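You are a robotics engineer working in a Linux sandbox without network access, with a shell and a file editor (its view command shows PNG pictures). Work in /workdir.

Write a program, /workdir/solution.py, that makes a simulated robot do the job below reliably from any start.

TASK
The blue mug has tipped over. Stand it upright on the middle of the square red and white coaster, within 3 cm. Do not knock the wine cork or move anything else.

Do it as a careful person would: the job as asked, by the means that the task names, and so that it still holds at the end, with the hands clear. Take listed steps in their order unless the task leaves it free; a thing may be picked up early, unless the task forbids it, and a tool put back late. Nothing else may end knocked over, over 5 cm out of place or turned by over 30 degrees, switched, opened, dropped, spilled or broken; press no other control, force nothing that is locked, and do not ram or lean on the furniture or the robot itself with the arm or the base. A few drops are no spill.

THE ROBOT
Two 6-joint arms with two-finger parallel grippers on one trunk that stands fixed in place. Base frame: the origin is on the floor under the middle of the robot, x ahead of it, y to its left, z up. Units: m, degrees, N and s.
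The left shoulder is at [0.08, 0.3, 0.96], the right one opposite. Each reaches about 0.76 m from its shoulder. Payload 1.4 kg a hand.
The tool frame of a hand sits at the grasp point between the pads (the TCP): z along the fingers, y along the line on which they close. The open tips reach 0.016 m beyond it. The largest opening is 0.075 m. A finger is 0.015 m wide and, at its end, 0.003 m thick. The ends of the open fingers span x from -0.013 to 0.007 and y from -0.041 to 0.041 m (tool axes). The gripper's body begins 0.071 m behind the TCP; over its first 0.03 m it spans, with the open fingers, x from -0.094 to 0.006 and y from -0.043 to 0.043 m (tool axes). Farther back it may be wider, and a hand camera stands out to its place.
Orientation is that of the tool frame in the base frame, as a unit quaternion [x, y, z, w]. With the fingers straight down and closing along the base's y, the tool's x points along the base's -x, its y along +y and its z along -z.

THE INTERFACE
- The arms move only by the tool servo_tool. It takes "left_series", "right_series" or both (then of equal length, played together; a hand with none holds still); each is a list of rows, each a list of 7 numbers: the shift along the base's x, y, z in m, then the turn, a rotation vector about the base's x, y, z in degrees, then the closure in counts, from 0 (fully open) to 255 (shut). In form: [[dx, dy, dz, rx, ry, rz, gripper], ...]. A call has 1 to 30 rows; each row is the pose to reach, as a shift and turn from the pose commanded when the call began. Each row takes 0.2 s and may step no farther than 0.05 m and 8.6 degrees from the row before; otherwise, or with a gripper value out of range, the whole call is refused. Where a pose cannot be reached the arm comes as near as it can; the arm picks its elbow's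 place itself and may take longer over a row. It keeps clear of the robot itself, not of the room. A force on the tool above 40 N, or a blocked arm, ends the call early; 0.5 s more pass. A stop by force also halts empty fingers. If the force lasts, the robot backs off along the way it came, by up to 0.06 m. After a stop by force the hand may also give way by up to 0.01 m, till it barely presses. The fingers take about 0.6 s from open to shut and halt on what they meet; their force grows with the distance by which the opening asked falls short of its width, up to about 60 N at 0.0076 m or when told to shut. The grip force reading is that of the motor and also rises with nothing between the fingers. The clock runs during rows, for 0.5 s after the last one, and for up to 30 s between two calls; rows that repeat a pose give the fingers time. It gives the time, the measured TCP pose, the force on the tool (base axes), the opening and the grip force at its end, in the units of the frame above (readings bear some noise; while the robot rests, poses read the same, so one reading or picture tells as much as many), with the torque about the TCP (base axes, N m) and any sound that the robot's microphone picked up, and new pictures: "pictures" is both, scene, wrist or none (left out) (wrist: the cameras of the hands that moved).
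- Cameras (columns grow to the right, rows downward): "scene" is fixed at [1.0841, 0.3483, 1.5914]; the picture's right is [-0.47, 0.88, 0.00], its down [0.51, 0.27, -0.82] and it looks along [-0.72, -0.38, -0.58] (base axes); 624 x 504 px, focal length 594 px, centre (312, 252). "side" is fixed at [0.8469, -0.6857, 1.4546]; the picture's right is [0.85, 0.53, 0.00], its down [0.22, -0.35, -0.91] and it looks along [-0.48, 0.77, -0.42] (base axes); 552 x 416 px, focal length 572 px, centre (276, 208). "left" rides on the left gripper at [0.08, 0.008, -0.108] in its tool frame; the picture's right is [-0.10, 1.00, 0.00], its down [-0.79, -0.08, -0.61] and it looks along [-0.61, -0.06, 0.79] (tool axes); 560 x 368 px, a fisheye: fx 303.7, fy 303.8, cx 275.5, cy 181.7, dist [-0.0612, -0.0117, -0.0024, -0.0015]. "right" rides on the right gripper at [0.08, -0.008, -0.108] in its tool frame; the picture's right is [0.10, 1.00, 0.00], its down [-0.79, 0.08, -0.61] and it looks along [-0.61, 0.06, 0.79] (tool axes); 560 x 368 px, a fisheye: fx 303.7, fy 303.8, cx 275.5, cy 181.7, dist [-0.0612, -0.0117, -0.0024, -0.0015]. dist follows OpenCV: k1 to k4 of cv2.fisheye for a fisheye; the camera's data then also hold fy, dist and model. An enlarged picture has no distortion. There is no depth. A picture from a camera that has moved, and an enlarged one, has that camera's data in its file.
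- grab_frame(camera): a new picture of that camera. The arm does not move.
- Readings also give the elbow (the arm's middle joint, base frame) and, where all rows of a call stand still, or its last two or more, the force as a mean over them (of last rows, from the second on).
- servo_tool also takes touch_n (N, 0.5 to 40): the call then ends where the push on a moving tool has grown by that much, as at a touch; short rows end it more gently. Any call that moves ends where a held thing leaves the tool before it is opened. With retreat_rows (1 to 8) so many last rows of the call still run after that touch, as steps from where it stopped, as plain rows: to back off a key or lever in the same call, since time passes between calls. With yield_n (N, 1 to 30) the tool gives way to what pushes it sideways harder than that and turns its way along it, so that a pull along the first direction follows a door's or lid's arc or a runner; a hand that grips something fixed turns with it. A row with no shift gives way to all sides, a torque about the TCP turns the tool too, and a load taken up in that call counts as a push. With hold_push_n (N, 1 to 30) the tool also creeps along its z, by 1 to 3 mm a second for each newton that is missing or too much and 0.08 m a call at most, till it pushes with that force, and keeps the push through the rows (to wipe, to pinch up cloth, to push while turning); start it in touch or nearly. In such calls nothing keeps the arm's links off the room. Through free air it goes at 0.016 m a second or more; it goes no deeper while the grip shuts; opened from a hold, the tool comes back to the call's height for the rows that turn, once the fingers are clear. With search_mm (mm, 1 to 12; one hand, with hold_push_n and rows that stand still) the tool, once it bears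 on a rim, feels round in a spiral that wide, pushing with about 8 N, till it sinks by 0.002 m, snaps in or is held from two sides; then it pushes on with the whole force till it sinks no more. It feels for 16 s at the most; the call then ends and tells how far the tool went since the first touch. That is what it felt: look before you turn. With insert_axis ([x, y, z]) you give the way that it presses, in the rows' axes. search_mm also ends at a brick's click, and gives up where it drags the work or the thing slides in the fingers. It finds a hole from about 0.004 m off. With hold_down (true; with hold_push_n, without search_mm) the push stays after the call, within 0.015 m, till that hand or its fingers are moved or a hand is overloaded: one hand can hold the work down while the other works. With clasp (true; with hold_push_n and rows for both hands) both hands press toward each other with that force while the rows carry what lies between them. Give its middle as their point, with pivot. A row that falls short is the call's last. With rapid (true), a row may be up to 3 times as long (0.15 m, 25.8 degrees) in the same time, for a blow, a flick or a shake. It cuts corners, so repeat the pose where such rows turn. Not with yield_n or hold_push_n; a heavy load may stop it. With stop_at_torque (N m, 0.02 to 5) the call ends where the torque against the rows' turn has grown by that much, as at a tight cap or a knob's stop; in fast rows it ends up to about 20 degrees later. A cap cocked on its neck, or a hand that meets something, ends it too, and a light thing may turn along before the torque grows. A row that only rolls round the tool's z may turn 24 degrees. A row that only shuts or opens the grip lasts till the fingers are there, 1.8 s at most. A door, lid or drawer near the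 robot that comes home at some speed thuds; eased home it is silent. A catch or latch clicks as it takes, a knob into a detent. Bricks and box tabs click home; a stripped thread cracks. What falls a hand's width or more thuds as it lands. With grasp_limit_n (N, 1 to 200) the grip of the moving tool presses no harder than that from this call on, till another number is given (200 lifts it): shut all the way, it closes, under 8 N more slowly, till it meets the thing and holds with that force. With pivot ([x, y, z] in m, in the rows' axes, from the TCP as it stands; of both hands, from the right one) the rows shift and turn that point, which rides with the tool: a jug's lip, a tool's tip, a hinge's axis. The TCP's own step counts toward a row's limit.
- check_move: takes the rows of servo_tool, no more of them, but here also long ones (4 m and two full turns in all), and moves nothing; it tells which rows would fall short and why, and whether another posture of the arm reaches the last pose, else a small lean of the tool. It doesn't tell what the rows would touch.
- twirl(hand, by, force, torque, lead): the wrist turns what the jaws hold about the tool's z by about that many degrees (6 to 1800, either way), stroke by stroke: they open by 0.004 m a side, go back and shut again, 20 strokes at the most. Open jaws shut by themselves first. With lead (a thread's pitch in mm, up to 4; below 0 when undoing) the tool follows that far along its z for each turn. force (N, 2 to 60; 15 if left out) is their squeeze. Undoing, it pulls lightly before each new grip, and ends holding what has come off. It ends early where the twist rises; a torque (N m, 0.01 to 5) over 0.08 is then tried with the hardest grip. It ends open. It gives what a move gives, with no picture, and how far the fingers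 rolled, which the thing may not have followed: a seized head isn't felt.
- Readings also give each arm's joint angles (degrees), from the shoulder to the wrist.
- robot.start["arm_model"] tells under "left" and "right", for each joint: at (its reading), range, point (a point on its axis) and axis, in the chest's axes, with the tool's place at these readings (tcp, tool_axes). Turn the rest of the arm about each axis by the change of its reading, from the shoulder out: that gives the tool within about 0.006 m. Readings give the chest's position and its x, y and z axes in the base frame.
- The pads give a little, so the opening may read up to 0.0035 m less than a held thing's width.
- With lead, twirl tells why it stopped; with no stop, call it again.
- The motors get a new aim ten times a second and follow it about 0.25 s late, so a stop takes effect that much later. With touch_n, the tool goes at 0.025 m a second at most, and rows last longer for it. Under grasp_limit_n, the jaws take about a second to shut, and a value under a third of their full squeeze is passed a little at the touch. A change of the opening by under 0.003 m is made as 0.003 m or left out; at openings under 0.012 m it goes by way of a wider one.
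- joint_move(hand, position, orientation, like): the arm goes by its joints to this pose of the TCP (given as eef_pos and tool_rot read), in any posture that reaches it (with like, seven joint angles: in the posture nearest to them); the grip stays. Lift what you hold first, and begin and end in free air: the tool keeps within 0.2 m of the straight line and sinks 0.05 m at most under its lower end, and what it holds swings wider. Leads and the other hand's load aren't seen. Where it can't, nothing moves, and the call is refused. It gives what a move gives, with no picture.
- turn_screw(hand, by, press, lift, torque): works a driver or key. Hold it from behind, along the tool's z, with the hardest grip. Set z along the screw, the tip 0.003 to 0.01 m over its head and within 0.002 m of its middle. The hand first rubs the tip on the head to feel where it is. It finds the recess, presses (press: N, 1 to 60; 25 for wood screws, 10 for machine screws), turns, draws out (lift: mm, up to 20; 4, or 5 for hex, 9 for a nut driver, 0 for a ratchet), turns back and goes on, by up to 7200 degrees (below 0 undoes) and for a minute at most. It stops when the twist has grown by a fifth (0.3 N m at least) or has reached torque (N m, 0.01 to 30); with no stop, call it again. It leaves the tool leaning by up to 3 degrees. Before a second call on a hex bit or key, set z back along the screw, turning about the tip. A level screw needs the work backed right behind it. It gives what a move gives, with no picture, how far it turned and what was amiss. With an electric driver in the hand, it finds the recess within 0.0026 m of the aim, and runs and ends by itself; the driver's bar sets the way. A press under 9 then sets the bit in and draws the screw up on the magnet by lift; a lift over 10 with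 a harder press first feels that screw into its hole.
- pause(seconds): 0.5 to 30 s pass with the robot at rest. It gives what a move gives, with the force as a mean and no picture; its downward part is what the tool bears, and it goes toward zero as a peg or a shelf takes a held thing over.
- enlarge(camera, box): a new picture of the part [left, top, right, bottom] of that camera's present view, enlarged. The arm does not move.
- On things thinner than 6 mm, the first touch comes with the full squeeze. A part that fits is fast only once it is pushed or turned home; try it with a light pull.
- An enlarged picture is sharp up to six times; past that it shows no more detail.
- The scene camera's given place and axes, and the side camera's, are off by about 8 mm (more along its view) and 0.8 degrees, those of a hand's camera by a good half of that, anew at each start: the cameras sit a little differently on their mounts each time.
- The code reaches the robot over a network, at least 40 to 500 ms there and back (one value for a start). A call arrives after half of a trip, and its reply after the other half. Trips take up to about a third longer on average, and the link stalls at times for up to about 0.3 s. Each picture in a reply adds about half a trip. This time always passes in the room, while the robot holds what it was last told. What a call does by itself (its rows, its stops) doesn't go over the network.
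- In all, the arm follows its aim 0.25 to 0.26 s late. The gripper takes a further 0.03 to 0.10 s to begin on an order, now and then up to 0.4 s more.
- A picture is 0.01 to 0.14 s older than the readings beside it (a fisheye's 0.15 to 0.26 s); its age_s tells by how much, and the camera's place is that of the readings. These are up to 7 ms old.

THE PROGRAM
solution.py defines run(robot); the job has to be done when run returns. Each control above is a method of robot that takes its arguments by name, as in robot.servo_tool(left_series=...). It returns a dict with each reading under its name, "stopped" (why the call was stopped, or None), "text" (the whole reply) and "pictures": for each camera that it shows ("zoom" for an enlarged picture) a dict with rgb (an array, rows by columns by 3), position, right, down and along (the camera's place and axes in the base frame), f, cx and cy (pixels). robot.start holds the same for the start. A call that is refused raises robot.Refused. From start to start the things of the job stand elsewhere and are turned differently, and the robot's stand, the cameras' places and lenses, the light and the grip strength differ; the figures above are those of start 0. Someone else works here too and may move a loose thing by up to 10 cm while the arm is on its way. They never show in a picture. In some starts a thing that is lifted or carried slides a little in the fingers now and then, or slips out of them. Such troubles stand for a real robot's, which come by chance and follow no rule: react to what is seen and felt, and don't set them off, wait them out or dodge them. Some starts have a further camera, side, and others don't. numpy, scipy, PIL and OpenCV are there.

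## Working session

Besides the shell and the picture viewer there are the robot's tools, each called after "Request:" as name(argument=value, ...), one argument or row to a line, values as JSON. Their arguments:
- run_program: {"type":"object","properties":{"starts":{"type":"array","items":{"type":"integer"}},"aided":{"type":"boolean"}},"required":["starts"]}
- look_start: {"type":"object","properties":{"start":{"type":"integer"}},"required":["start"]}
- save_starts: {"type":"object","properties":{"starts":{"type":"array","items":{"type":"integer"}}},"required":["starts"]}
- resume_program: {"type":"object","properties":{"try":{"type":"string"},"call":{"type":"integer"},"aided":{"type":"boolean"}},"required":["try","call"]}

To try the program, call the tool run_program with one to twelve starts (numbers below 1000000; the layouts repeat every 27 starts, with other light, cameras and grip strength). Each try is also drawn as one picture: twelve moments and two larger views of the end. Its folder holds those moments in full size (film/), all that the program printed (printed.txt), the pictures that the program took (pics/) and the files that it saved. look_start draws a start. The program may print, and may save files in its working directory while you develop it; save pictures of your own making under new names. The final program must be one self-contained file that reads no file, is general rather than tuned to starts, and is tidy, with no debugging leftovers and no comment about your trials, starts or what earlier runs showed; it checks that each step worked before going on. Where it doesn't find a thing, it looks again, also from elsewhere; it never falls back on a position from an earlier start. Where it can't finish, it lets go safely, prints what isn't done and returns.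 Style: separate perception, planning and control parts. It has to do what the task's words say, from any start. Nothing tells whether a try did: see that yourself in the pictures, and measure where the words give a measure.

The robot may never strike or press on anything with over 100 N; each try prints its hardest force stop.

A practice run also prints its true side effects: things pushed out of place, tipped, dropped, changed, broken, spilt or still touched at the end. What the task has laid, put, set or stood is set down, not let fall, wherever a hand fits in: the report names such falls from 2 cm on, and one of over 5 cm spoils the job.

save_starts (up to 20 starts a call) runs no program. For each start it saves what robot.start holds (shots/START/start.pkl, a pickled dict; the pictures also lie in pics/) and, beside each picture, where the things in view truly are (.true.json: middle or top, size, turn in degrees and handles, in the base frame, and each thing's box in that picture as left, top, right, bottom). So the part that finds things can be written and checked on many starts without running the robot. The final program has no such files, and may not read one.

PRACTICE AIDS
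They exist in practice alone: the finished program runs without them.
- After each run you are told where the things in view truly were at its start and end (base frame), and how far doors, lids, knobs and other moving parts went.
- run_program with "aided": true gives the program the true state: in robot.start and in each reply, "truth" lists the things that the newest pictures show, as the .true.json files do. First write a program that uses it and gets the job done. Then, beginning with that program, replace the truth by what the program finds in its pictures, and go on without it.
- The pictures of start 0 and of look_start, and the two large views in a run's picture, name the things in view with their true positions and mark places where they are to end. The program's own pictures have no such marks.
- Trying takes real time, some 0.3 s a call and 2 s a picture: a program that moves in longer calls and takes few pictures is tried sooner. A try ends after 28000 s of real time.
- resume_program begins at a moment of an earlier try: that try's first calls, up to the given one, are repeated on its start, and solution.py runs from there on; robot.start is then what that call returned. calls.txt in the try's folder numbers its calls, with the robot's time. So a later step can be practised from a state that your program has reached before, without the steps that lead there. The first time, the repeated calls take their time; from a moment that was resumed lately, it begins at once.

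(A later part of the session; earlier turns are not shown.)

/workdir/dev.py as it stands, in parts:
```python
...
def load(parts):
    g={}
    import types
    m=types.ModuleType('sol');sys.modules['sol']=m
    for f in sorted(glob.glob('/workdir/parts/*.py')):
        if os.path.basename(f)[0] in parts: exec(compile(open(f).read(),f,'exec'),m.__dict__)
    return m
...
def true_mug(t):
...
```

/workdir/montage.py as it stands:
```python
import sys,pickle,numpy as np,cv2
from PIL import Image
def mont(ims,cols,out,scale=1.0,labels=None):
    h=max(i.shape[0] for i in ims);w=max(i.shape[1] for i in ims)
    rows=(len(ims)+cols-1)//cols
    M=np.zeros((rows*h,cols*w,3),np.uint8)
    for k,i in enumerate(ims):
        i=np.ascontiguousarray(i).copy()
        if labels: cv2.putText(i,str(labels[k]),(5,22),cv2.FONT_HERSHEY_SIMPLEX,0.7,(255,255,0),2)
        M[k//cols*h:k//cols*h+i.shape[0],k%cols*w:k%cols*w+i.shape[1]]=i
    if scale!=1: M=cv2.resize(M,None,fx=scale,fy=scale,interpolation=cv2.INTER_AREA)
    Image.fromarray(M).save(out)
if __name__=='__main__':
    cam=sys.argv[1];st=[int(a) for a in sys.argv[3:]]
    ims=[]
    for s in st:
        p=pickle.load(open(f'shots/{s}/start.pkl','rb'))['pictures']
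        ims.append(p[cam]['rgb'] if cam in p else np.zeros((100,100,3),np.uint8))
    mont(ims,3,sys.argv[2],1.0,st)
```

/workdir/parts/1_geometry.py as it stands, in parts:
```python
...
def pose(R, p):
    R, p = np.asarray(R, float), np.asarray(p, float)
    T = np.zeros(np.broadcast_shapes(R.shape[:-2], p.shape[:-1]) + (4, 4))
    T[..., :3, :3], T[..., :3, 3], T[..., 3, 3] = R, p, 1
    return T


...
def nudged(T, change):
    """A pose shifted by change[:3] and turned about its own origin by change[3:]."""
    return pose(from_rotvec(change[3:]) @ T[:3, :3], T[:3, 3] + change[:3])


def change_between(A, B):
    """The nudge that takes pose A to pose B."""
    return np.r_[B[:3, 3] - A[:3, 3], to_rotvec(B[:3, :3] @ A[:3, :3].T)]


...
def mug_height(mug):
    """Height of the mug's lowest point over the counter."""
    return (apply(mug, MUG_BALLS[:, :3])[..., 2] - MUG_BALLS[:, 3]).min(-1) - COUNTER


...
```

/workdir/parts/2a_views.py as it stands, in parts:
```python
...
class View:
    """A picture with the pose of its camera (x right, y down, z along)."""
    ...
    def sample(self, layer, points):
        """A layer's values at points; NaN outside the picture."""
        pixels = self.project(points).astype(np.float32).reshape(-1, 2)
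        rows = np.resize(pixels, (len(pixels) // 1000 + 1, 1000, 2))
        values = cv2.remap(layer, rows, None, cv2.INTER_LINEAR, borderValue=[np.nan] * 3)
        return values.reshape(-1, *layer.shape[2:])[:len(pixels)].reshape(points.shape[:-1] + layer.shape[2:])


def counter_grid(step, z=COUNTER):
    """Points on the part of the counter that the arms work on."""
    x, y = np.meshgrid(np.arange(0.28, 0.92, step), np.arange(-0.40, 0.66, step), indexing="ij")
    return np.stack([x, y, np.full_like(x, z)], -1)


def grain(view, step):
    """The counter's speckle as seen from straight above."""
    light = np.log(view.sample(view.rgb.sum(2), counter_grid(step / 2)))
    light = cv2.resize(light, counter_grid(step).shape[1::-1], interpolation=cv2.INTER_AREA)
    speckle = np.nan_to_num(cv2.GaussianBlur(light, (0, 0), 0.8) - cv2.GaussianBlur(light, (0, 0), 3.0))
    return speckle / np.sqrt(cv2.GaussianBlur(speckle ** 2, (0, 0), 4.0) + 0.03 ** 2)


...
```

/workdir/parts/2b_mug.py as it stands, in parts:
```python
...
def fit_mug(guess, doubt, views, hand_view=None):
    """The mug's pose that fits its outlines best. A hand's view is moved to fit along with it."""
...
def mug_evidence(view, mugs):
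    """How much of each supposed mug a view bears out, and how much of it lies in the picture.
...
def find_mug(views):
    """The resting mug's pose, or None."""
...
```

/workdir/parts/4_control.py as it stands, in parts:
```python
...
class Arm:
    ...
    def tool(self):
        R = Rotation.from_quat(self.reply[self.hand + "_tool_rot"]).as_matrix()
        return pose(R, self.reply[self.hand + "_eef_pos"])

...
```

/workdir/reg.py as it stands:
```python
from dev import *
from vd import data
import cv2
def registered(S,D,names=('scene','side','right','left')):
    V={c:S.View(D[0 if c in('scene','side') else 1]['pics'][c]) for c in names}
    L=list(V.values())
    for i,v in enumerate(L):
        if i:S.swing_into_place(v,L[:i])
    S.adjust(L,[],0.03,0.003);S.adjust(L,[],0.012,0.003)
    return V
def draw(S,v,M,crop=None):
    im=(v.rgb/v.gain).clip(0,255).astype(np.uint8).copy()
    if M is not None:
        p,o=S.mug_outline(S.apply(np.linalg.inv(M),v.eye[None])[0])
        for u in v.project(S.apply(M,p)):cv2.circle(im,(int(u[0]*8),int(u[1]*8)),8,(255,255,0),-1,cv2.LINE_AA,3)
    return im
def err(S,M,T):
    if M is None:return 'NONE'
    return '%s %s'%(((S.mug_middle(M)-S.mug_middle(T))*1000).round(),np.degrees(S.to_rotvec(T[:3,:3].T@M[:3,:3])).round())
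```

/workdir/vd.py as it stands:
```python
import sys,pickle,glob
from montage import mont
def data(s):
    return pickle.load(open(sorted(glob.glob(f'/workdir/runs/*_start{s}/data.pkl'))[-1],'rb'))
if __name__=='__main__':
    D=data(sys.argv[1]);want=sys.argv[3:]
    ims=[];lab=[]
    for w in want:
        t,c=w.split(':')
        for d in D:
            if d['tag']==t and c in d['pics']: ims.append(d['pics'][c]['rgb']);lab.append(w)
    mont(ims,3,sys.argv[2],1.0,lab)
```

```bash
cd /workdir && cat > t_track.py <<'EOF'
from reg import *
from montage import mont
S=load('012');rng=np.random.default_rng(1);ims=[];lab=[]
for s in sys.argv[1:]:
    D=data(s);V=registered(S,D);M=S.find_mug(list(V.values()));print(s,'found',err(S,M,true_mug(D[1]['truth']['mug'])),'left at lookout',(S.change_between(V['left'].read,V['left'].pose)*[1e3,1e3,1e3,57,57,57]).round(1))
    M0=M;bias=np.zeros(6)
    for d in D[2:-1]:
        Mt=true_mug(d['truth']['mug']);rest=d['tag'] in('look','near','in')
        views=[S.View(p,V[c.split('_')[0]]) for c,p in d['pics'].items() if c!='left' and c+'_zoom' not in d['pics']]
        if not views and not rest: continue
        h=S.View(d['pics']['left'],V['left']);tool=d['tool']['left'];mount=np.linalg.inv(tool)@h.read
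        h.pose=S.nudged(tool,bias)@mount
        if rest:
            S.HAND_DOUBT=np.repeat([0.012,0.05],3) if d['tag']=='look' else np.repeat([0.006,0.03],3)
            M=S.fit_mug(M0,S.AT_REST/30,[],h)
        else:
            S.HAND_DOUBT=np.repeat([0.006,0.03],3)
            M=S.fit_mug(S.nudged(Mt,rng.normal(size=6)*np.repeat([0.007,0.05],3)),S.IN_HAND,views,h)
        true=h.pose@np.linalg.inv(mount);bias=S.change_between(tool,true)
        print('  %-6s'%d['tag'],'%-32s'%err(S,M,Mt),'bias',(bias*[1e3,1e3,1e3,57,57,57]).round(),'toolfr',(tool[:3,:3].T@bias[3:]*57).round(),'G',((np.linalg.inv(M)@true)[:3,3]*1e3).round(),[S.mug_evidence(v,M[None])[0].round(2)[0].item() for v in views],np.array(S.mug_evidence(h,M[None])).ravel().round(2))
        if d['tag'] in('look','near','over'):ims.append(draw(S,h,M));lab.append(s+d['tag'])
mont(ims[:12],3,'v/a.png',1,lab)
EOF
python3 t_track.py 17 18 19 20 21 22
```

```text
17 found [ 4. -1. -1.] [ 0.  0. -1.] left at lookout [-3.5 -7.5 -2.  -3.2  3.   4.6]
  look   [ 4. -1. -1.] [ 0.  0. -1.]      bias [ 2. -0. -2. -2.  1.  1.] toolfr [ 1.  0. -3.] G [-16. -61. 148.] [0.85] [0.34 0.35]
  near   [ 4. -1. -1.] [ 0.  0. -1.]      bias [ 5.  5. -2. -3.  1.  1.] toolfr [ 2. -0. -2.] G [ -2. -34. 125.] [] [0.41 0.42]
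  in     [ 4. -1. -1.] [ 0.  0. -1.]      bias [ 6.  4. -4. -3.  2.  1.] toolfr [ 1.  0. -3.] G [  1. -33.  86.] [] [0.56 0.58]
  lift   [ 3. -2.  2.] [ 1. -2. -1.]      bias [ 6.  2. -6. -3.  2. -0.] toolfr [ 1.  1. -3.] G [  4. -33.  84.] [0.94, -0.16, 0.9] [0.58 0.6 ]
  turn0  [ 4. -3.  2.] [-1. -0.  0.]      bias [ 4.  1. -5. -4.  3. -1.] toolfr [ 4.  1. -4.] G [  1. -33.  86.] [1.05, 0.73, 0.91] [0.59 0.6 ]
  turn1  [ 2. -5.  2.] [-0. -0.  2.]      bias [ 2.  1. -8. -3.  4. -2.] toolfr [ 5. -0. -2.] G [ -2. -32.  87.] [0.86, 1.17, 0.78] [0.58 0.61]
  over   [ 3. -2.  2.] [-0.  0.  0.]      bias [ 2. -1. -7. -3.  4. -2.] toolfr [ 5.  2. -2.] G [ -0. -33.  86.] [0.06, 1.16, 0.84] [0.59 0.61]
  down   [ 4. -2.  1.] [-2. -0.  0.]      bias [ 3. -1. -7. -2.  4. -2.] toolfr [ 4.  3. -2.] G [ -0. -33.  85.] [0.71] [0.59 0.61]
18 found [ 3. -3. -1.] [-0.  1.  0.] left at lookout [ 1.1 -4.7 -1.9 -0.4  1.7  1. ]
  look   [ 3. -3. -1.] [-0.  1.  0.]      bias [ 3.  1. -5.  0.  0. -0.] toolfr [-0.  0. -0.] G [-25. -59. 154.] [0.83] [0.25 0.29]
  near   [ 3. -3. -1.] [-0.  1.  0.]      bias [ 4.  3. -7. -0.  0. -0.] toolfr [-0.  0. -0.] G [-11. -27. 126.] [] [0.42 0.44]
  in     [ 3. -3. -1.] [-0.  0.  0.]      bias [ 5.  2. -9. -0.  1. -1.] toolfr [ 0.  1. -1.] G [-10. -28.  85.] [] [0.58 0.6 ]
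  lift   [ 2. -3. -1.] [ 0. -1. -2.]      bias [  6.  -2. -11.   1.   2.  -1.] toolfr [-2.  1. -2.] G [ -8. -33.  84.] [0.78, 0.76, 0.85] [0.59 0.63]
  turn0  [ 2. -5.  1.] [-1.  0. -2.]      bias [ 4.  0. -8. -0.  3. -1.] toolfr [ 0.  2. -2.] G [ -8. -33.  85.] [0.31, 1.03, 0.85] [0.61 0.63]
  turn1  [ 2. -5.  1.] [-0.  0.  0.]      bias [-2.  3. -6.  0.  2. -1.] toolfr [ 1.  1. -0.] G [-16. -33.  92.] [1.09, 1.02, 0.63] [0.59 0.67]
  over   [ 2. -6.  2.] [ 1.  1. -1.]      bias [-2. -2. -4. -0.  2. -1.] toolfr [ 2.  1. -0.] G [-13. -33.  90.] [1.06, 0.97, 0.78] [0.6  0.66]
  down   [ 8. -2. -2.] [ 1. -0. -2.]      bias [ 4.  1. -8.  1.  3.  0.] toolfr [ 1.  3. -1.] G [-11. -34.  90.] [0.69] [0.65 0.7 ]
19 found [ 2. -0. -1.] [-0.  0. -1.] left at lookout [ 4.1  1.3 -5.2  0.2  4.7  2.9]
  look   [ 2. -0. -1.] [-0.  0. -1.]      bias [  7.   2. -14.  -0.   1.   1.] toolfr [-1. -1. -1.] G [-18. -50. 147.] [0.86] [0.3  0.34]
  near   [ 2. -0. -1.] [-1.  0. -1.]      bias [ 13.   7. -15.  -0.   1.   1.] toolfr [-0. -1. -1.] G [  3. -24. 128.] [] [0.33 0.34]
  in     [ 2. -0. -1.] [-1. -0. -1.]      bias [ 15.   5. -17.  -0.   1.   0.] toolfr [-1.  0. -1.] G [  2. -24.  88.] [] [0.51 0.52]
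  lift   [ 2. -0. -0.] [-0. -1. -2.]      bias [ 15.   3. -22.  -0.   2.  -1.] toolfr [-1.  1. -2.] G [ -2. -34.  87.] [0.97, -0.16, 0.86] [0.58 0.62]
  turn0  [ 2. -2.  1.] [-1. -0.  1.]      bias [  8.   8. -19.  -1.   4.  -3.] toolfr [ 3.  3. -3.] G [ -4. -34.  88.] [1.06, 0.64, 0.91] [0.59 0.62]
  turn1  [ 2. -3. -0.] [ 0. -0.  1.]      bias [  6.  14. -17.   1.   5.  -3.] toolfr [ 4.  3. -1.] G [ -4. -33.  89.] [0.87, 1.16, 0.79] [0.61 0.62]
  over   [ 3. -3. -1.] [ 4. -0.  1.]      bias [  3.   7. -19.   1.   5.  -4.] toolfr [4. 4. 1.] G [ -4. -33.  88.] [0.26, 1.17, 0.72] [0.6  0.62]
  down   [ 5. -2. -3.] [ 1. -0. -0.]      bias [  6.   8. -21.   2.   6.  -3.] toolfr [4. 5. 1.] G [ -2. -33.  88.] [0.71] [0.6  0.62]
20 found [ 3. -1. -0.] [0. 1. 1.] left at lookout [-3.7  0.3  0.2  1.  -1.4 -0.6]
  look   [ 3. -1. -0.] [0. 1. 1.]         bias [-2. -4.  1.  2. -0. -1.] toolfr [-1.  1.  1.] G [-29. -62. 144.] [0.83] [0.29 0.3 ]
  near   [ 3. -1. -0.] [0. 1. 1.]         bias [-5. -2. -0.  1.  1. -1.] toolfr [-1.  1.  0.] G [-18. -31. 115.] [] [0.4  0.45]
  in     [ 3. -1. -0.] [0. 1. 1.]         bias [-5. -2. -1.  1.  1.  0.] toolfr [-1. -0.  0.] G [-15. -28.  77.] [] [0.58 0.64]
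  lift   [ 2. -1. -1.] [0. 0. 3.]         bias [-4. -3. -6.  2.  1. -0.] toolfr [-3.  0.  1.] G [-16. -32.  78.] [0.92, -0.75, 0.84] [0.62 0.68]
  turn0  [ 2. -2.  0.] [-1.  1.  2.]      bias [-5.  0. -5.  1.  1.  1.] toolfr [-2.  0. -1.] G [-18. -30.  78.] [1.02, 0.64, 0.74] [0.64 0.68]
  turn1  [ 2. -2.  0.] [-3. -0.  0.]      bias [-6.  3. -4.  2. -1.  1.] toolfr [-2.  1.  0.] G [-19. -33.  79.] [0.82, 1.1, 0.44] [0.61 0.69]
  over   [ 2. -3.  1.] [-2. -0.  1.]      bias [-9.  1. -1.  1. -2.  1.] toolfr [-2. -1.  1.] G [-21. -32.  82.] [0.85, 1.07, 0.56] [0.64 0.69]
  down   [ 9.  2. -4.] [ 2. -2. -1.]      bias [-2.  6. -7.  3. -2.  2.] toolfr [-3. -0.  1.] G [-19. -33.  79.] [0.5] [0.66 0.72]
21 found [-3.  2. -0.] [-1.  1. -1.] left at lookout [-0.   2.2  2.7  0.3 -0.  -1.6]
  look   [-3.  2. -0.] [-1.  0. -1.]      bias [ 0.  7. -6.  2.  0. -1.] toolfr [-2.  1.  1.] G [-26. -56. 152.] [0.82] [0.31 0.33]
  near   [-3.  2. -0.] [-1.  0. -1.]      bias [ 0. 11. -8.  2.  0. -1.] toolfr [-2.  1.  1.] G [ -8. -29. 128.] [] [0.38 0.39]
  in     [-3.  2. -0.] [-1.  0. -1.]      bias [ 1. 11. -8.  2.  0. -1.] toolfr [-2.  1.  1.] G [ -8. -28.  90.] [] [0.57 0.59]
  lift   [  9.  -1. -12.] [ 1.  5. 41.]   bias [ 13.  15. -23.   2.   2.   0.] toolfr [-3. -0. -1.] G [-35. -14.  94.] [0.77, 0.52, 0.88] [0.6  0.62]
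  turn0  [-3.  1.  1.] [-1.  3.  4.]      bias [ 3.  8. -3.  0.  0. -2.] toolfr [1. 2. 1.] G [-10. -34.  90.] [1.02, 1.0, 0.87] [0.6  0.62]
  turn1  [-4.  1.  0.] [-0. -0. -0.]      bias [-1.  2. -1.  1.  0. -2.] toolfr [1. 1. 2.] G [-10. -33.  91.] [0.82, 0.98, 0.75] [0.61 0.62]
  over   [-4.  1.  1.] [-1.  0.  0.]      bias [-2.  1.  2.  0.  1. -2.] toolfr [1. 1. 2.] G [-13. -33.  93.] [0.85, 0.91, 0.91] [0.6  0.62]
  down   [-2.  3. -0.] [ 0. -1. -0.]      bias [ 0.  2. -1.  1.  2. -2.] toolfr [1. 3. 2.] G [-12. -33.  91.] [0.87] [0.58 0.62]
22 found [ 6.  1. -1.] [-0.  0. -2.] left at lookout [ 3.4  6.3  0.1  0.9 -1.9 -4.1]
  look   [ 6.  1. -1.] [-0.  0. -2.]      bias [ 0.  0. -4.  4. -0. -1.] toolfr [-3.  1.  3.] G [-23. -61. 144.] [0.85] [0.31 0.31]
  near   [ 6.  1. -1.] [-0.  0. -2.]      bias [-3.  2. -3.  4.  0. -2.] toolfr [-3.  2.  2.] G [-17. -28. 116.] [] [0.44 0.46]
  in     [ 6.  1. -1.] [-0.  0. -2.]      bias [-3.  2. -5.  3.  1. -1.] toolfr [-3.  1.  2.] G [-13. -26.  79.] [] [0.59 0.63]
  lift   [6. 1. 0.] [-0. -0. -2.]         bias [-2.  1. -7.  4.  1. -2.] toolfr [-3.  2.  2.] G [-12. -30.  78.] [0.9, 1.01, 0.75] [0.59 0.62]
  turn0  [6. 0. 1.] [ 0. -0. -1.]         bias [ 1.  3. -4.  3. -0. -0.] toolfr [-2.  1.  2.] G [-15. -30.  79.] [0.47, 1.02, 0.82] [0.61 0.62]
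  turn1  [5. 0. 0.] [ 1. -0. -0.]         bias [ 1.  3. -2.  2. -2. -0.] toolfr [-2. -0.  3.] G [-17. -29.  80.] [0.69, 0.97, 0.56] [0.63 0.66]
  over   [6. 0. 2.] [ 1.  1. -0.]         bias [-3. -0.  1.  2. -3. -1.] toolfr [-1. -2.  3.] G [-18. -30.  80.] [0.82, 1.0, 0.57] [0.64 0.66]
  down   [7. 0. 2.] [-0. -0. 28.]         bias [-2.  1.  1.  3. -2. -2.] toolfr [-1. -1.  4.] G [-31. -17.  80.] [0.45] [0.61 0.66]
```

View /workdir/v/a.png

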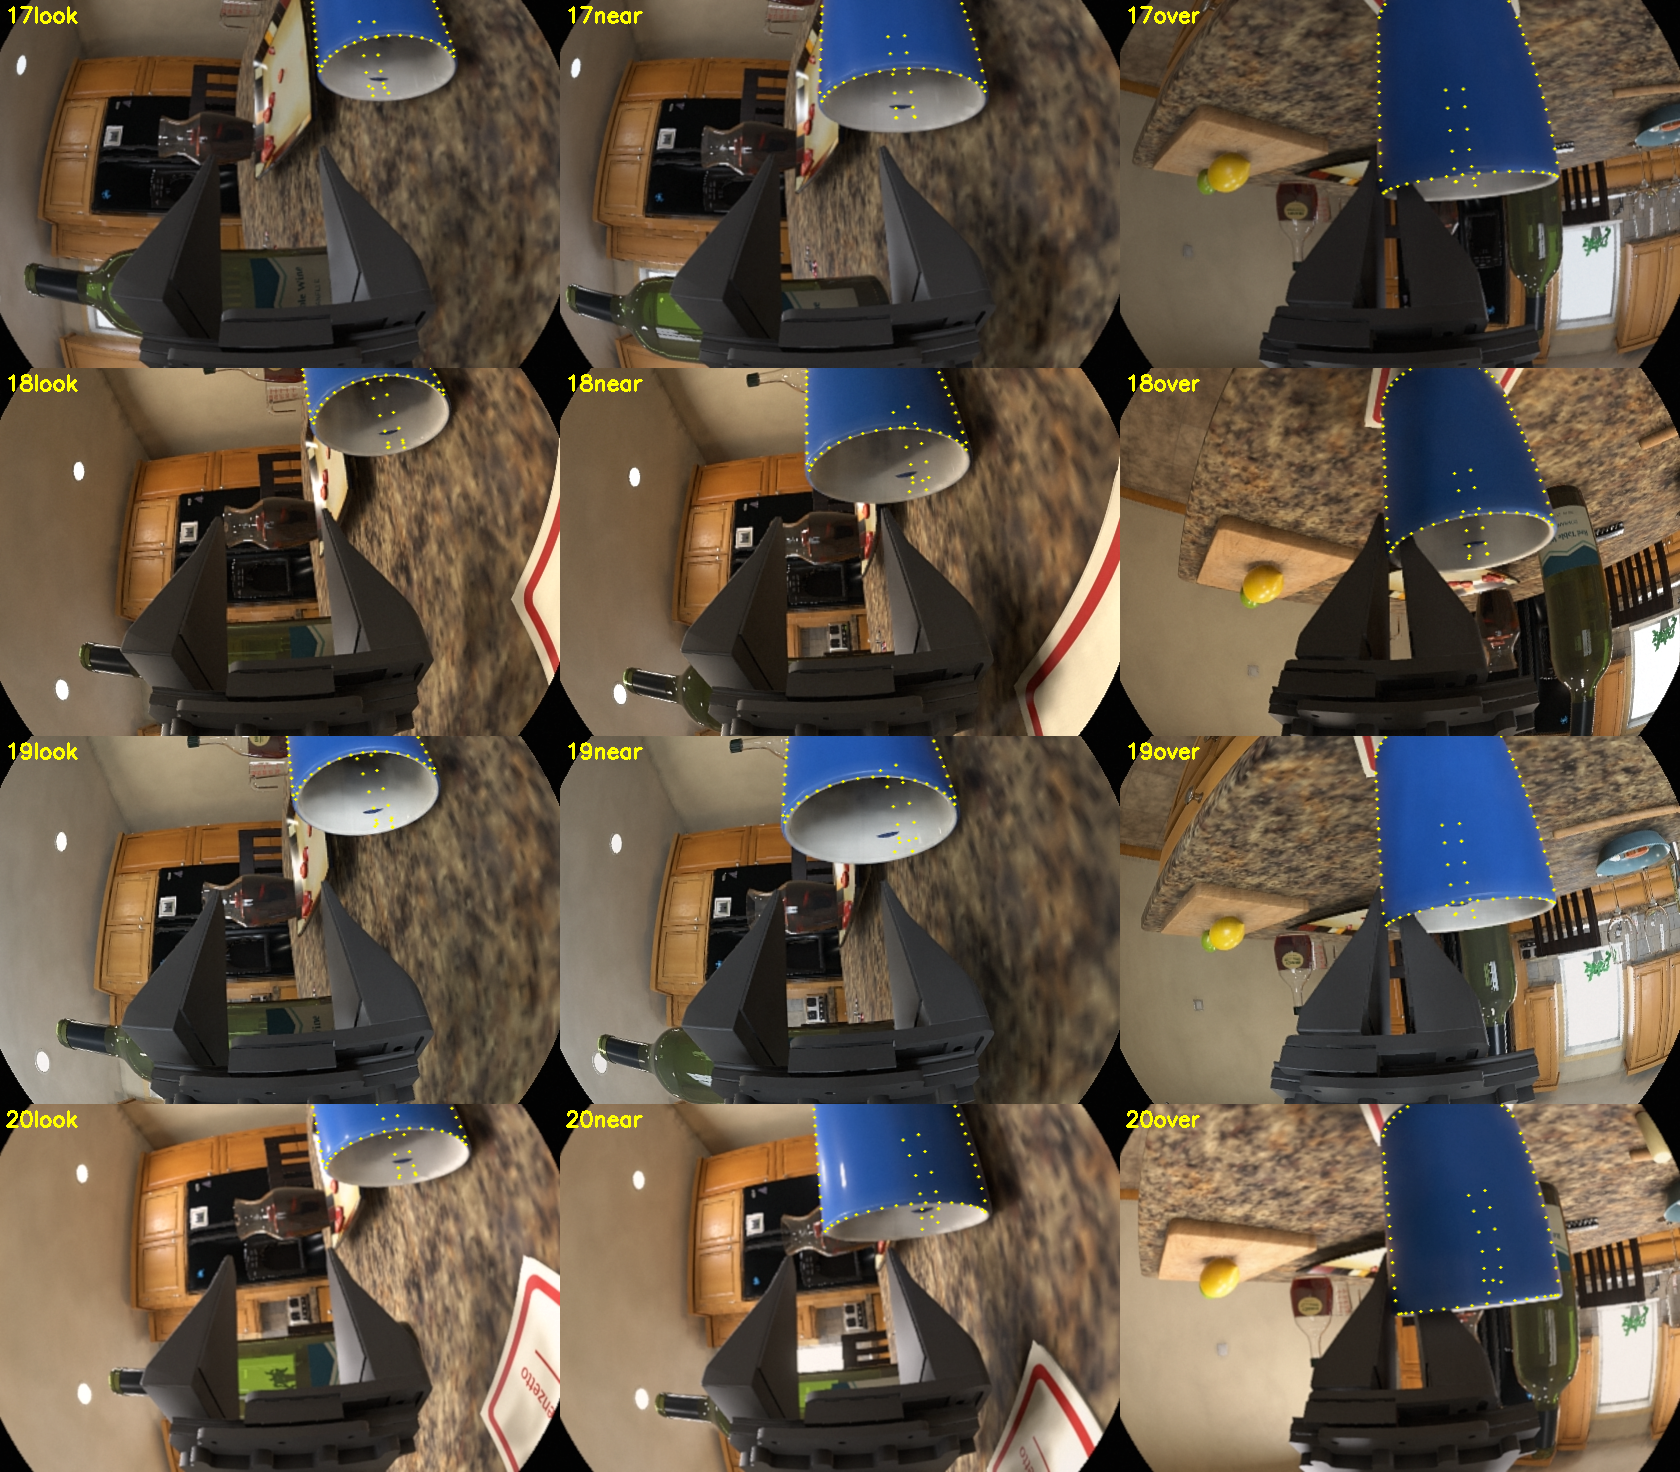

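```bash
cd /workdir && cat runs/007_start2/printed.txt | cut -c1-200; python3 - <<'EOF'
from dev import *
S=load('01')
L=pickle.load(open('runs/007_start2/log.pkl','rb'))
from scipy.spatial.transform import Rotation as Ro
for n,name,kw,r,T in L[6:24]:
    M=true_mug(T['mug']);tool=S.pose(Ro.from_quat(r['left_tool_rot']).as_matrix(),r['left_eef_pos']);G=np.linalg.inv(M)@tool
    print(n,round(r['time'],1),len(kw.get('left_series',[])),r['left_opening'],r['left_gripper_force'],'h',round(S.mug_height(M)*1000),'tilt',T['mug']['tilt'],(G[:3,3]*1000).round(),G[:3,2].round(2),r['left_contact_force'],[k for k in r if 'sound' in k])
EOF
```

```text
look 5 err [ 1. -0.  3.] open 0.0481 0.1 mug [ 0.594 -0.088] h -0.0 tilt 89.0 G [-27. -61. 148.] dG [ 0.  0. -0.] Fz 1.4
near 6 err [-1.  0.  0.] open 0.0481 0.0 mug [ 0.594 -0.088] h -0.0 tilt 89.0 G [-15. -32. 119.] dG [-0. -0.  0.] Fz 1.6
in 7 err [-0.  1. -0.] open 0.0481 0.1 mug [ 0.594 -0.088] h -0.0 tilt 89.0 G [-14. -32.  82.] dG [-0.  0. -0.] Fz 1.9
   !! MOVED mug [0.618, -0.043, 0.931] -8.0 89 -> [0.631, -0.048, 0.937] -14.0 89 call 8 tcp [0.6098, -0.0082, 0.9855]
shut 8 err None open 0.0074 57.3 mug [ 0.601 -0.09 ] h -2.0 tilt 89.0 G [-14. -46.  82.] dG [-2. -5. 21.] Fz 1.9
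lift 11 err [-1. -0. -5.] open 0.0074 56.6 mug [ 0.6  -0.09] h 20.0 tilt 89.0 G [-16. -49.  81.] dG [-2. -5. 21.] Fz -5.0
turn 12 err [2. 1. 1.] open 0.0074 56.4 mug [ 0.566 -0.067] h 24.0 tilt 59.0 G [ -9. -51.  88.] dG [-3. -6. 20.] Fz -6.4
turn 13 err [-0. -1.  5.] open 0.0074 57.4 mug [ 0.533 -0.034] h 22.0 tilt 30.0 G [ -4. -49.  93.] dG [-3. -8. 22.] Fz 0.4
turn 14 err [-3. -2. -2.] open 0.007 57.1 mug [0.515 0.006] h 9.0 tilt 2.0 G [  0. -43.  98.] dG [-4. -6. 24.] Fz -3.6
over 18 err [-2.  0. -0.] open 0.003 56.9 mug [0.475 0.372] h -1.0 tilt 9.0 G [  3. -19. 125.] dG [-13.  -3.  27.] Fz -1.7
over 19 err [ 0.  0. -0.] open 0.003 57.0 mug [0.481 0.366] h 18.0 tilt 15.0 G [  5. -42. 119.] dG [ 3. -6. 27.] Fz 1.3
over 20 err [-1. -0.  1.] open 0.003 57.1 mug [0.47  0.361] h 20.0 tilt 10.0 G [ -7. -41. 119.] dG [  5. -16.  25.] Fz -0.2
down True 25 err None open 0.003 57.3 mug [0.475 0.357] h 1.0 tilt 15.0 G [-12. -37. 118.] dG [  1. -26.  24.] Fz 3.7
open 26 err None open 0.0359 0.1 mug [0.47  0.356] h 1.0 tilt 0.0 G [ 24. -29. 127.] dG [  0. -11.  25.] Fz 0.0
up 27 err None open 0.0359 0.1 mug [0.47  0.356] h 1.0 tilt 0.0 G [ 21. -25. 185.] dG [  2. -10.  25.] Fz -4.3
RESULT [-0.004 -0.018] 0.0
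look 29 err [ 0. -2. -1.] open 0.0477 0.0 mug [0.47  0.356] h 1.0 tilt 0.0 G [ -2.  33. 148.] dG [-0.  0. -0.] Fz 0.1
near 30 err [ 0.  1. -2.] open 0.0477 0.0 mug [0.47  0.356] h 1.0 tilt 0.0 G [ -1.  36. 118.] dG [-0.  1.  0.] Fz 2.0
in 31 err [-1. -0. -0.] open 0.0477 0.0 mug [0.47  0.356] h 1.0 tilt 0.0 G [-2. 35. 83.] dG [-0. -0. -0.] Fz 3.6
   !! MOVED mug [0.489, 0.358, 0.949] 7.0 0 -> [0.487, 0.352, 0.951] 4.0 3 call 32 tcp [0.4627, 0.39, 0.984]
   !! MOVED coaster [0.474, 0.374, 0.901] 36.0 0 -> [0.475, 0.37, 0.901] 35.0 0 call 32 tcp [0.4627, 0.39, 0.984]
shut 32 err None open 0.0063 56.6 mug [0.468 0.348] h 2.0 tilt 3.0 G [-3. 38. 83.] dG [ 3. -0.  3.] Fz 0.8
lift 34 err [-0.  2. -2.] open 0.0063 57.1 mug [0.467 0.35 ] h 29.0 tilt 3.0 G [-3. 38. 83.] dG [ 3. -0.  4.] Fz -7.1
   !! MOVED coaster [0.475, 0.37, 0.901] 35.0 0 -> [0.475, 0.365, 0.904] 35.0 4 call 35 tcp [0.4815, 0.3664, 1.0164]
turn 35 err [1. 1. 6.] open 0.0059 0.3 mug [0.48  0.339] h -1.0 tilt 7.0 G [ -1.  40. 109.] dG [-5. -4. -5.] Fz -2.8
turn 36 err [2. 3. 5.] open 0.0044 57.1 mug [0.498 0.316] h -1.0 tilt 7.0 G [ -1.  38. 108.] dG [-4. -4. -4.] Fz -4.7
turn 37 err [2. 1. 5.] open 0.0044 57.0 mug [0.512 0.29 ] h -1.0 tilt 8.0 G [ -1.  37. 108.] dG [-4. -4. -3.] Fz -1.8
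over 39 err [-2.  0.  0.] open 0.0044 56.4 mug [0.473 0.36 ] h 24.0 tilt 1.0 G [  1.  40. 113.] dG [-2. -3. -4.] Fz -0.5
down True 43 err None open 0.0044 56.8 mug [0.475 0.362] h 1.0 tilt 0.0 G [ -0.  41. 111.] dG [-4. -5. -3.] Fz 3.3
open 44 err None open 0.0363 0.1 mug [0.475 0.362] h 1.0 tilt 0.0 G [  5.  39. 113.] dG [-4. -7. -4.] Fz 1.7
up 45 err None open 0.0363 0.0 mug [0.475 0.362] h 1.0 tilt 0.0 G [  7.  39. 174.] dG [-5. -7. -3.] Fz -3.6
RESULT [-0.    -0.003] 0.0
6 16.6 5 0.0481 0.0 h 1 tilt 89 [-15. -32. 119.] [ 0.58 -0.29 -0.77] [0.3, 0.5, 1.6] []
7 18.5 6 0.0481 0.1 h 1 tilt 89 [-14. -32.  82.] [ 0.57 -0.29 -0.77] [-6.5, 2.5, 1.9] []
8 20.6 5 0.0074 57.3 h 0 tilt 89 [-14. -46.  82.] [ 0.7  -0.08 -0.71] [-1.5, 1.6, 1.9] []
9 22.1 4 0.0074 56.4 h 2 tilt 88 [-15. -47.  82.] [ 0.7  -0.08 -0.71] [0.3, 0.3, -3.6] []
10 23.4 3 0.0074 56.9 h 10 tilt 88 [-16. -48.  83.] [ 0.71 -0.09 -0.7 ] [4.7, -0.1, -5.0] []
11 24.5 2 0.0074 56.6 h 22 tilt 89 [-16. -49.  81.] [ 0.7  -0.08 -0.71] [0.0, 1.1, -5.0] []
12 27.3 10 0.0074 56.4 h 26 tilt 59 [ -9. -51.  88.] [ 0.72 -0.09 -0.69] [0.1, 0.0, -6.4] []
13 29.4 7 0.0074 57.4 h 24 tilt 30 [ -4. -49.  93.] [ 0.75 -0.07 -0.66] [10.4, -4.6, 0.4] []
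14 31.7 7 0.007 57.1 h 9 tilt 2 [  0. -43.  98.] [ 0.73 -0.06 -0.68] [0.2, 0.9, -3.6] []
15 34.0 8 0.0056 8.3 h -4 tilt 23 [  4. -55. 112.] [ 0.71  0.24 -0.66] [-1.0, 0.9, -3.9] []
16 36.3 8 0.003 56.8 h 0 tilt 9 [ -7. -41. 116.] [ 0.81  0.   -0.59] [5.0, -1.9, -1.8] []
17 38.6 8 0.003 57.6 h 0 tilt 8 [  3. -45. 115.] [ 0.72  0.08 -0.69] [3.0, -0.7, -1.0] []
18 40.7 7 0.003 56.9 h 0 tilt 8 [  3. -19. 125.] [ 0.72 -0.14 -0.68] [4.0, -0.3, -1.7] []
19 42.5 5 0.003 57.0 h 19 tilt 14 [  5. -42. 119.] [ 0.71  0.06 -0.7 ] [4.7, 0.1, 1.3] []
20 44.4 6 0.003 57.1 h 20 tilt 10 [ -7. -41. 119.] [ 0.81  0.08 -0.58] [-1.1, 1.0, -0.2] []
21 45.5 2 0.003 57.0 h 16 tilt 10 [ -8. -40. 119.] [ 0.81  0.08 -0.58] [0.6, -0.1, -0.8] []
22 46.6 2 0.003 57.2 h 4 tilt 10 [ -7. -40. 119.] [ 0.8   0.09 -0.59] [1.1, -0.3, -1.0] []
23 47.7 2 0.003 57.2 h 2 tilt 13 [ -9. -42. 118.] [ 0.84  0.09 -0.53] [4.1, -0.6, 1.0] []
```

```bash
cd /workdir && cat > t_bare.py <<'EOF'
from reg import *
from montage import mont
from itertools import combinations
S=load('012');ims=[]
for s in range(17,23):
  D=data(s)
  for names in(('scene','side','right','left'),('scene','right','left')):
    V=list(registered(S,D,names).values())
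    G=[S.grain(v,0.004) for v in V]
    A=np.max([cv2.GaussianBlur(a*b,(0,0),3.5) for a,b in combinations(G,2)],0)
    im=np.nanmedian([v.sample(v.rgb,S.counter_grid(0.004)) for v in V],0);im=np.nan_to_num(im*120).clip(0,255).astype(np.uint8)
    if len(names)==4:ims.append(im)
    ims.append(np.dstack([(A>0.4)*255,A.clip(0,1)*255,A.clip(0,1)*255]).astype(np.uint8))
mont([cv2.resize(i,None,fx=1.2,fy=1.2) for i in ims],6,'v/a.png')
EOF
python3 t_bare.py 2>/dev/null
```

```text
(no output)
```

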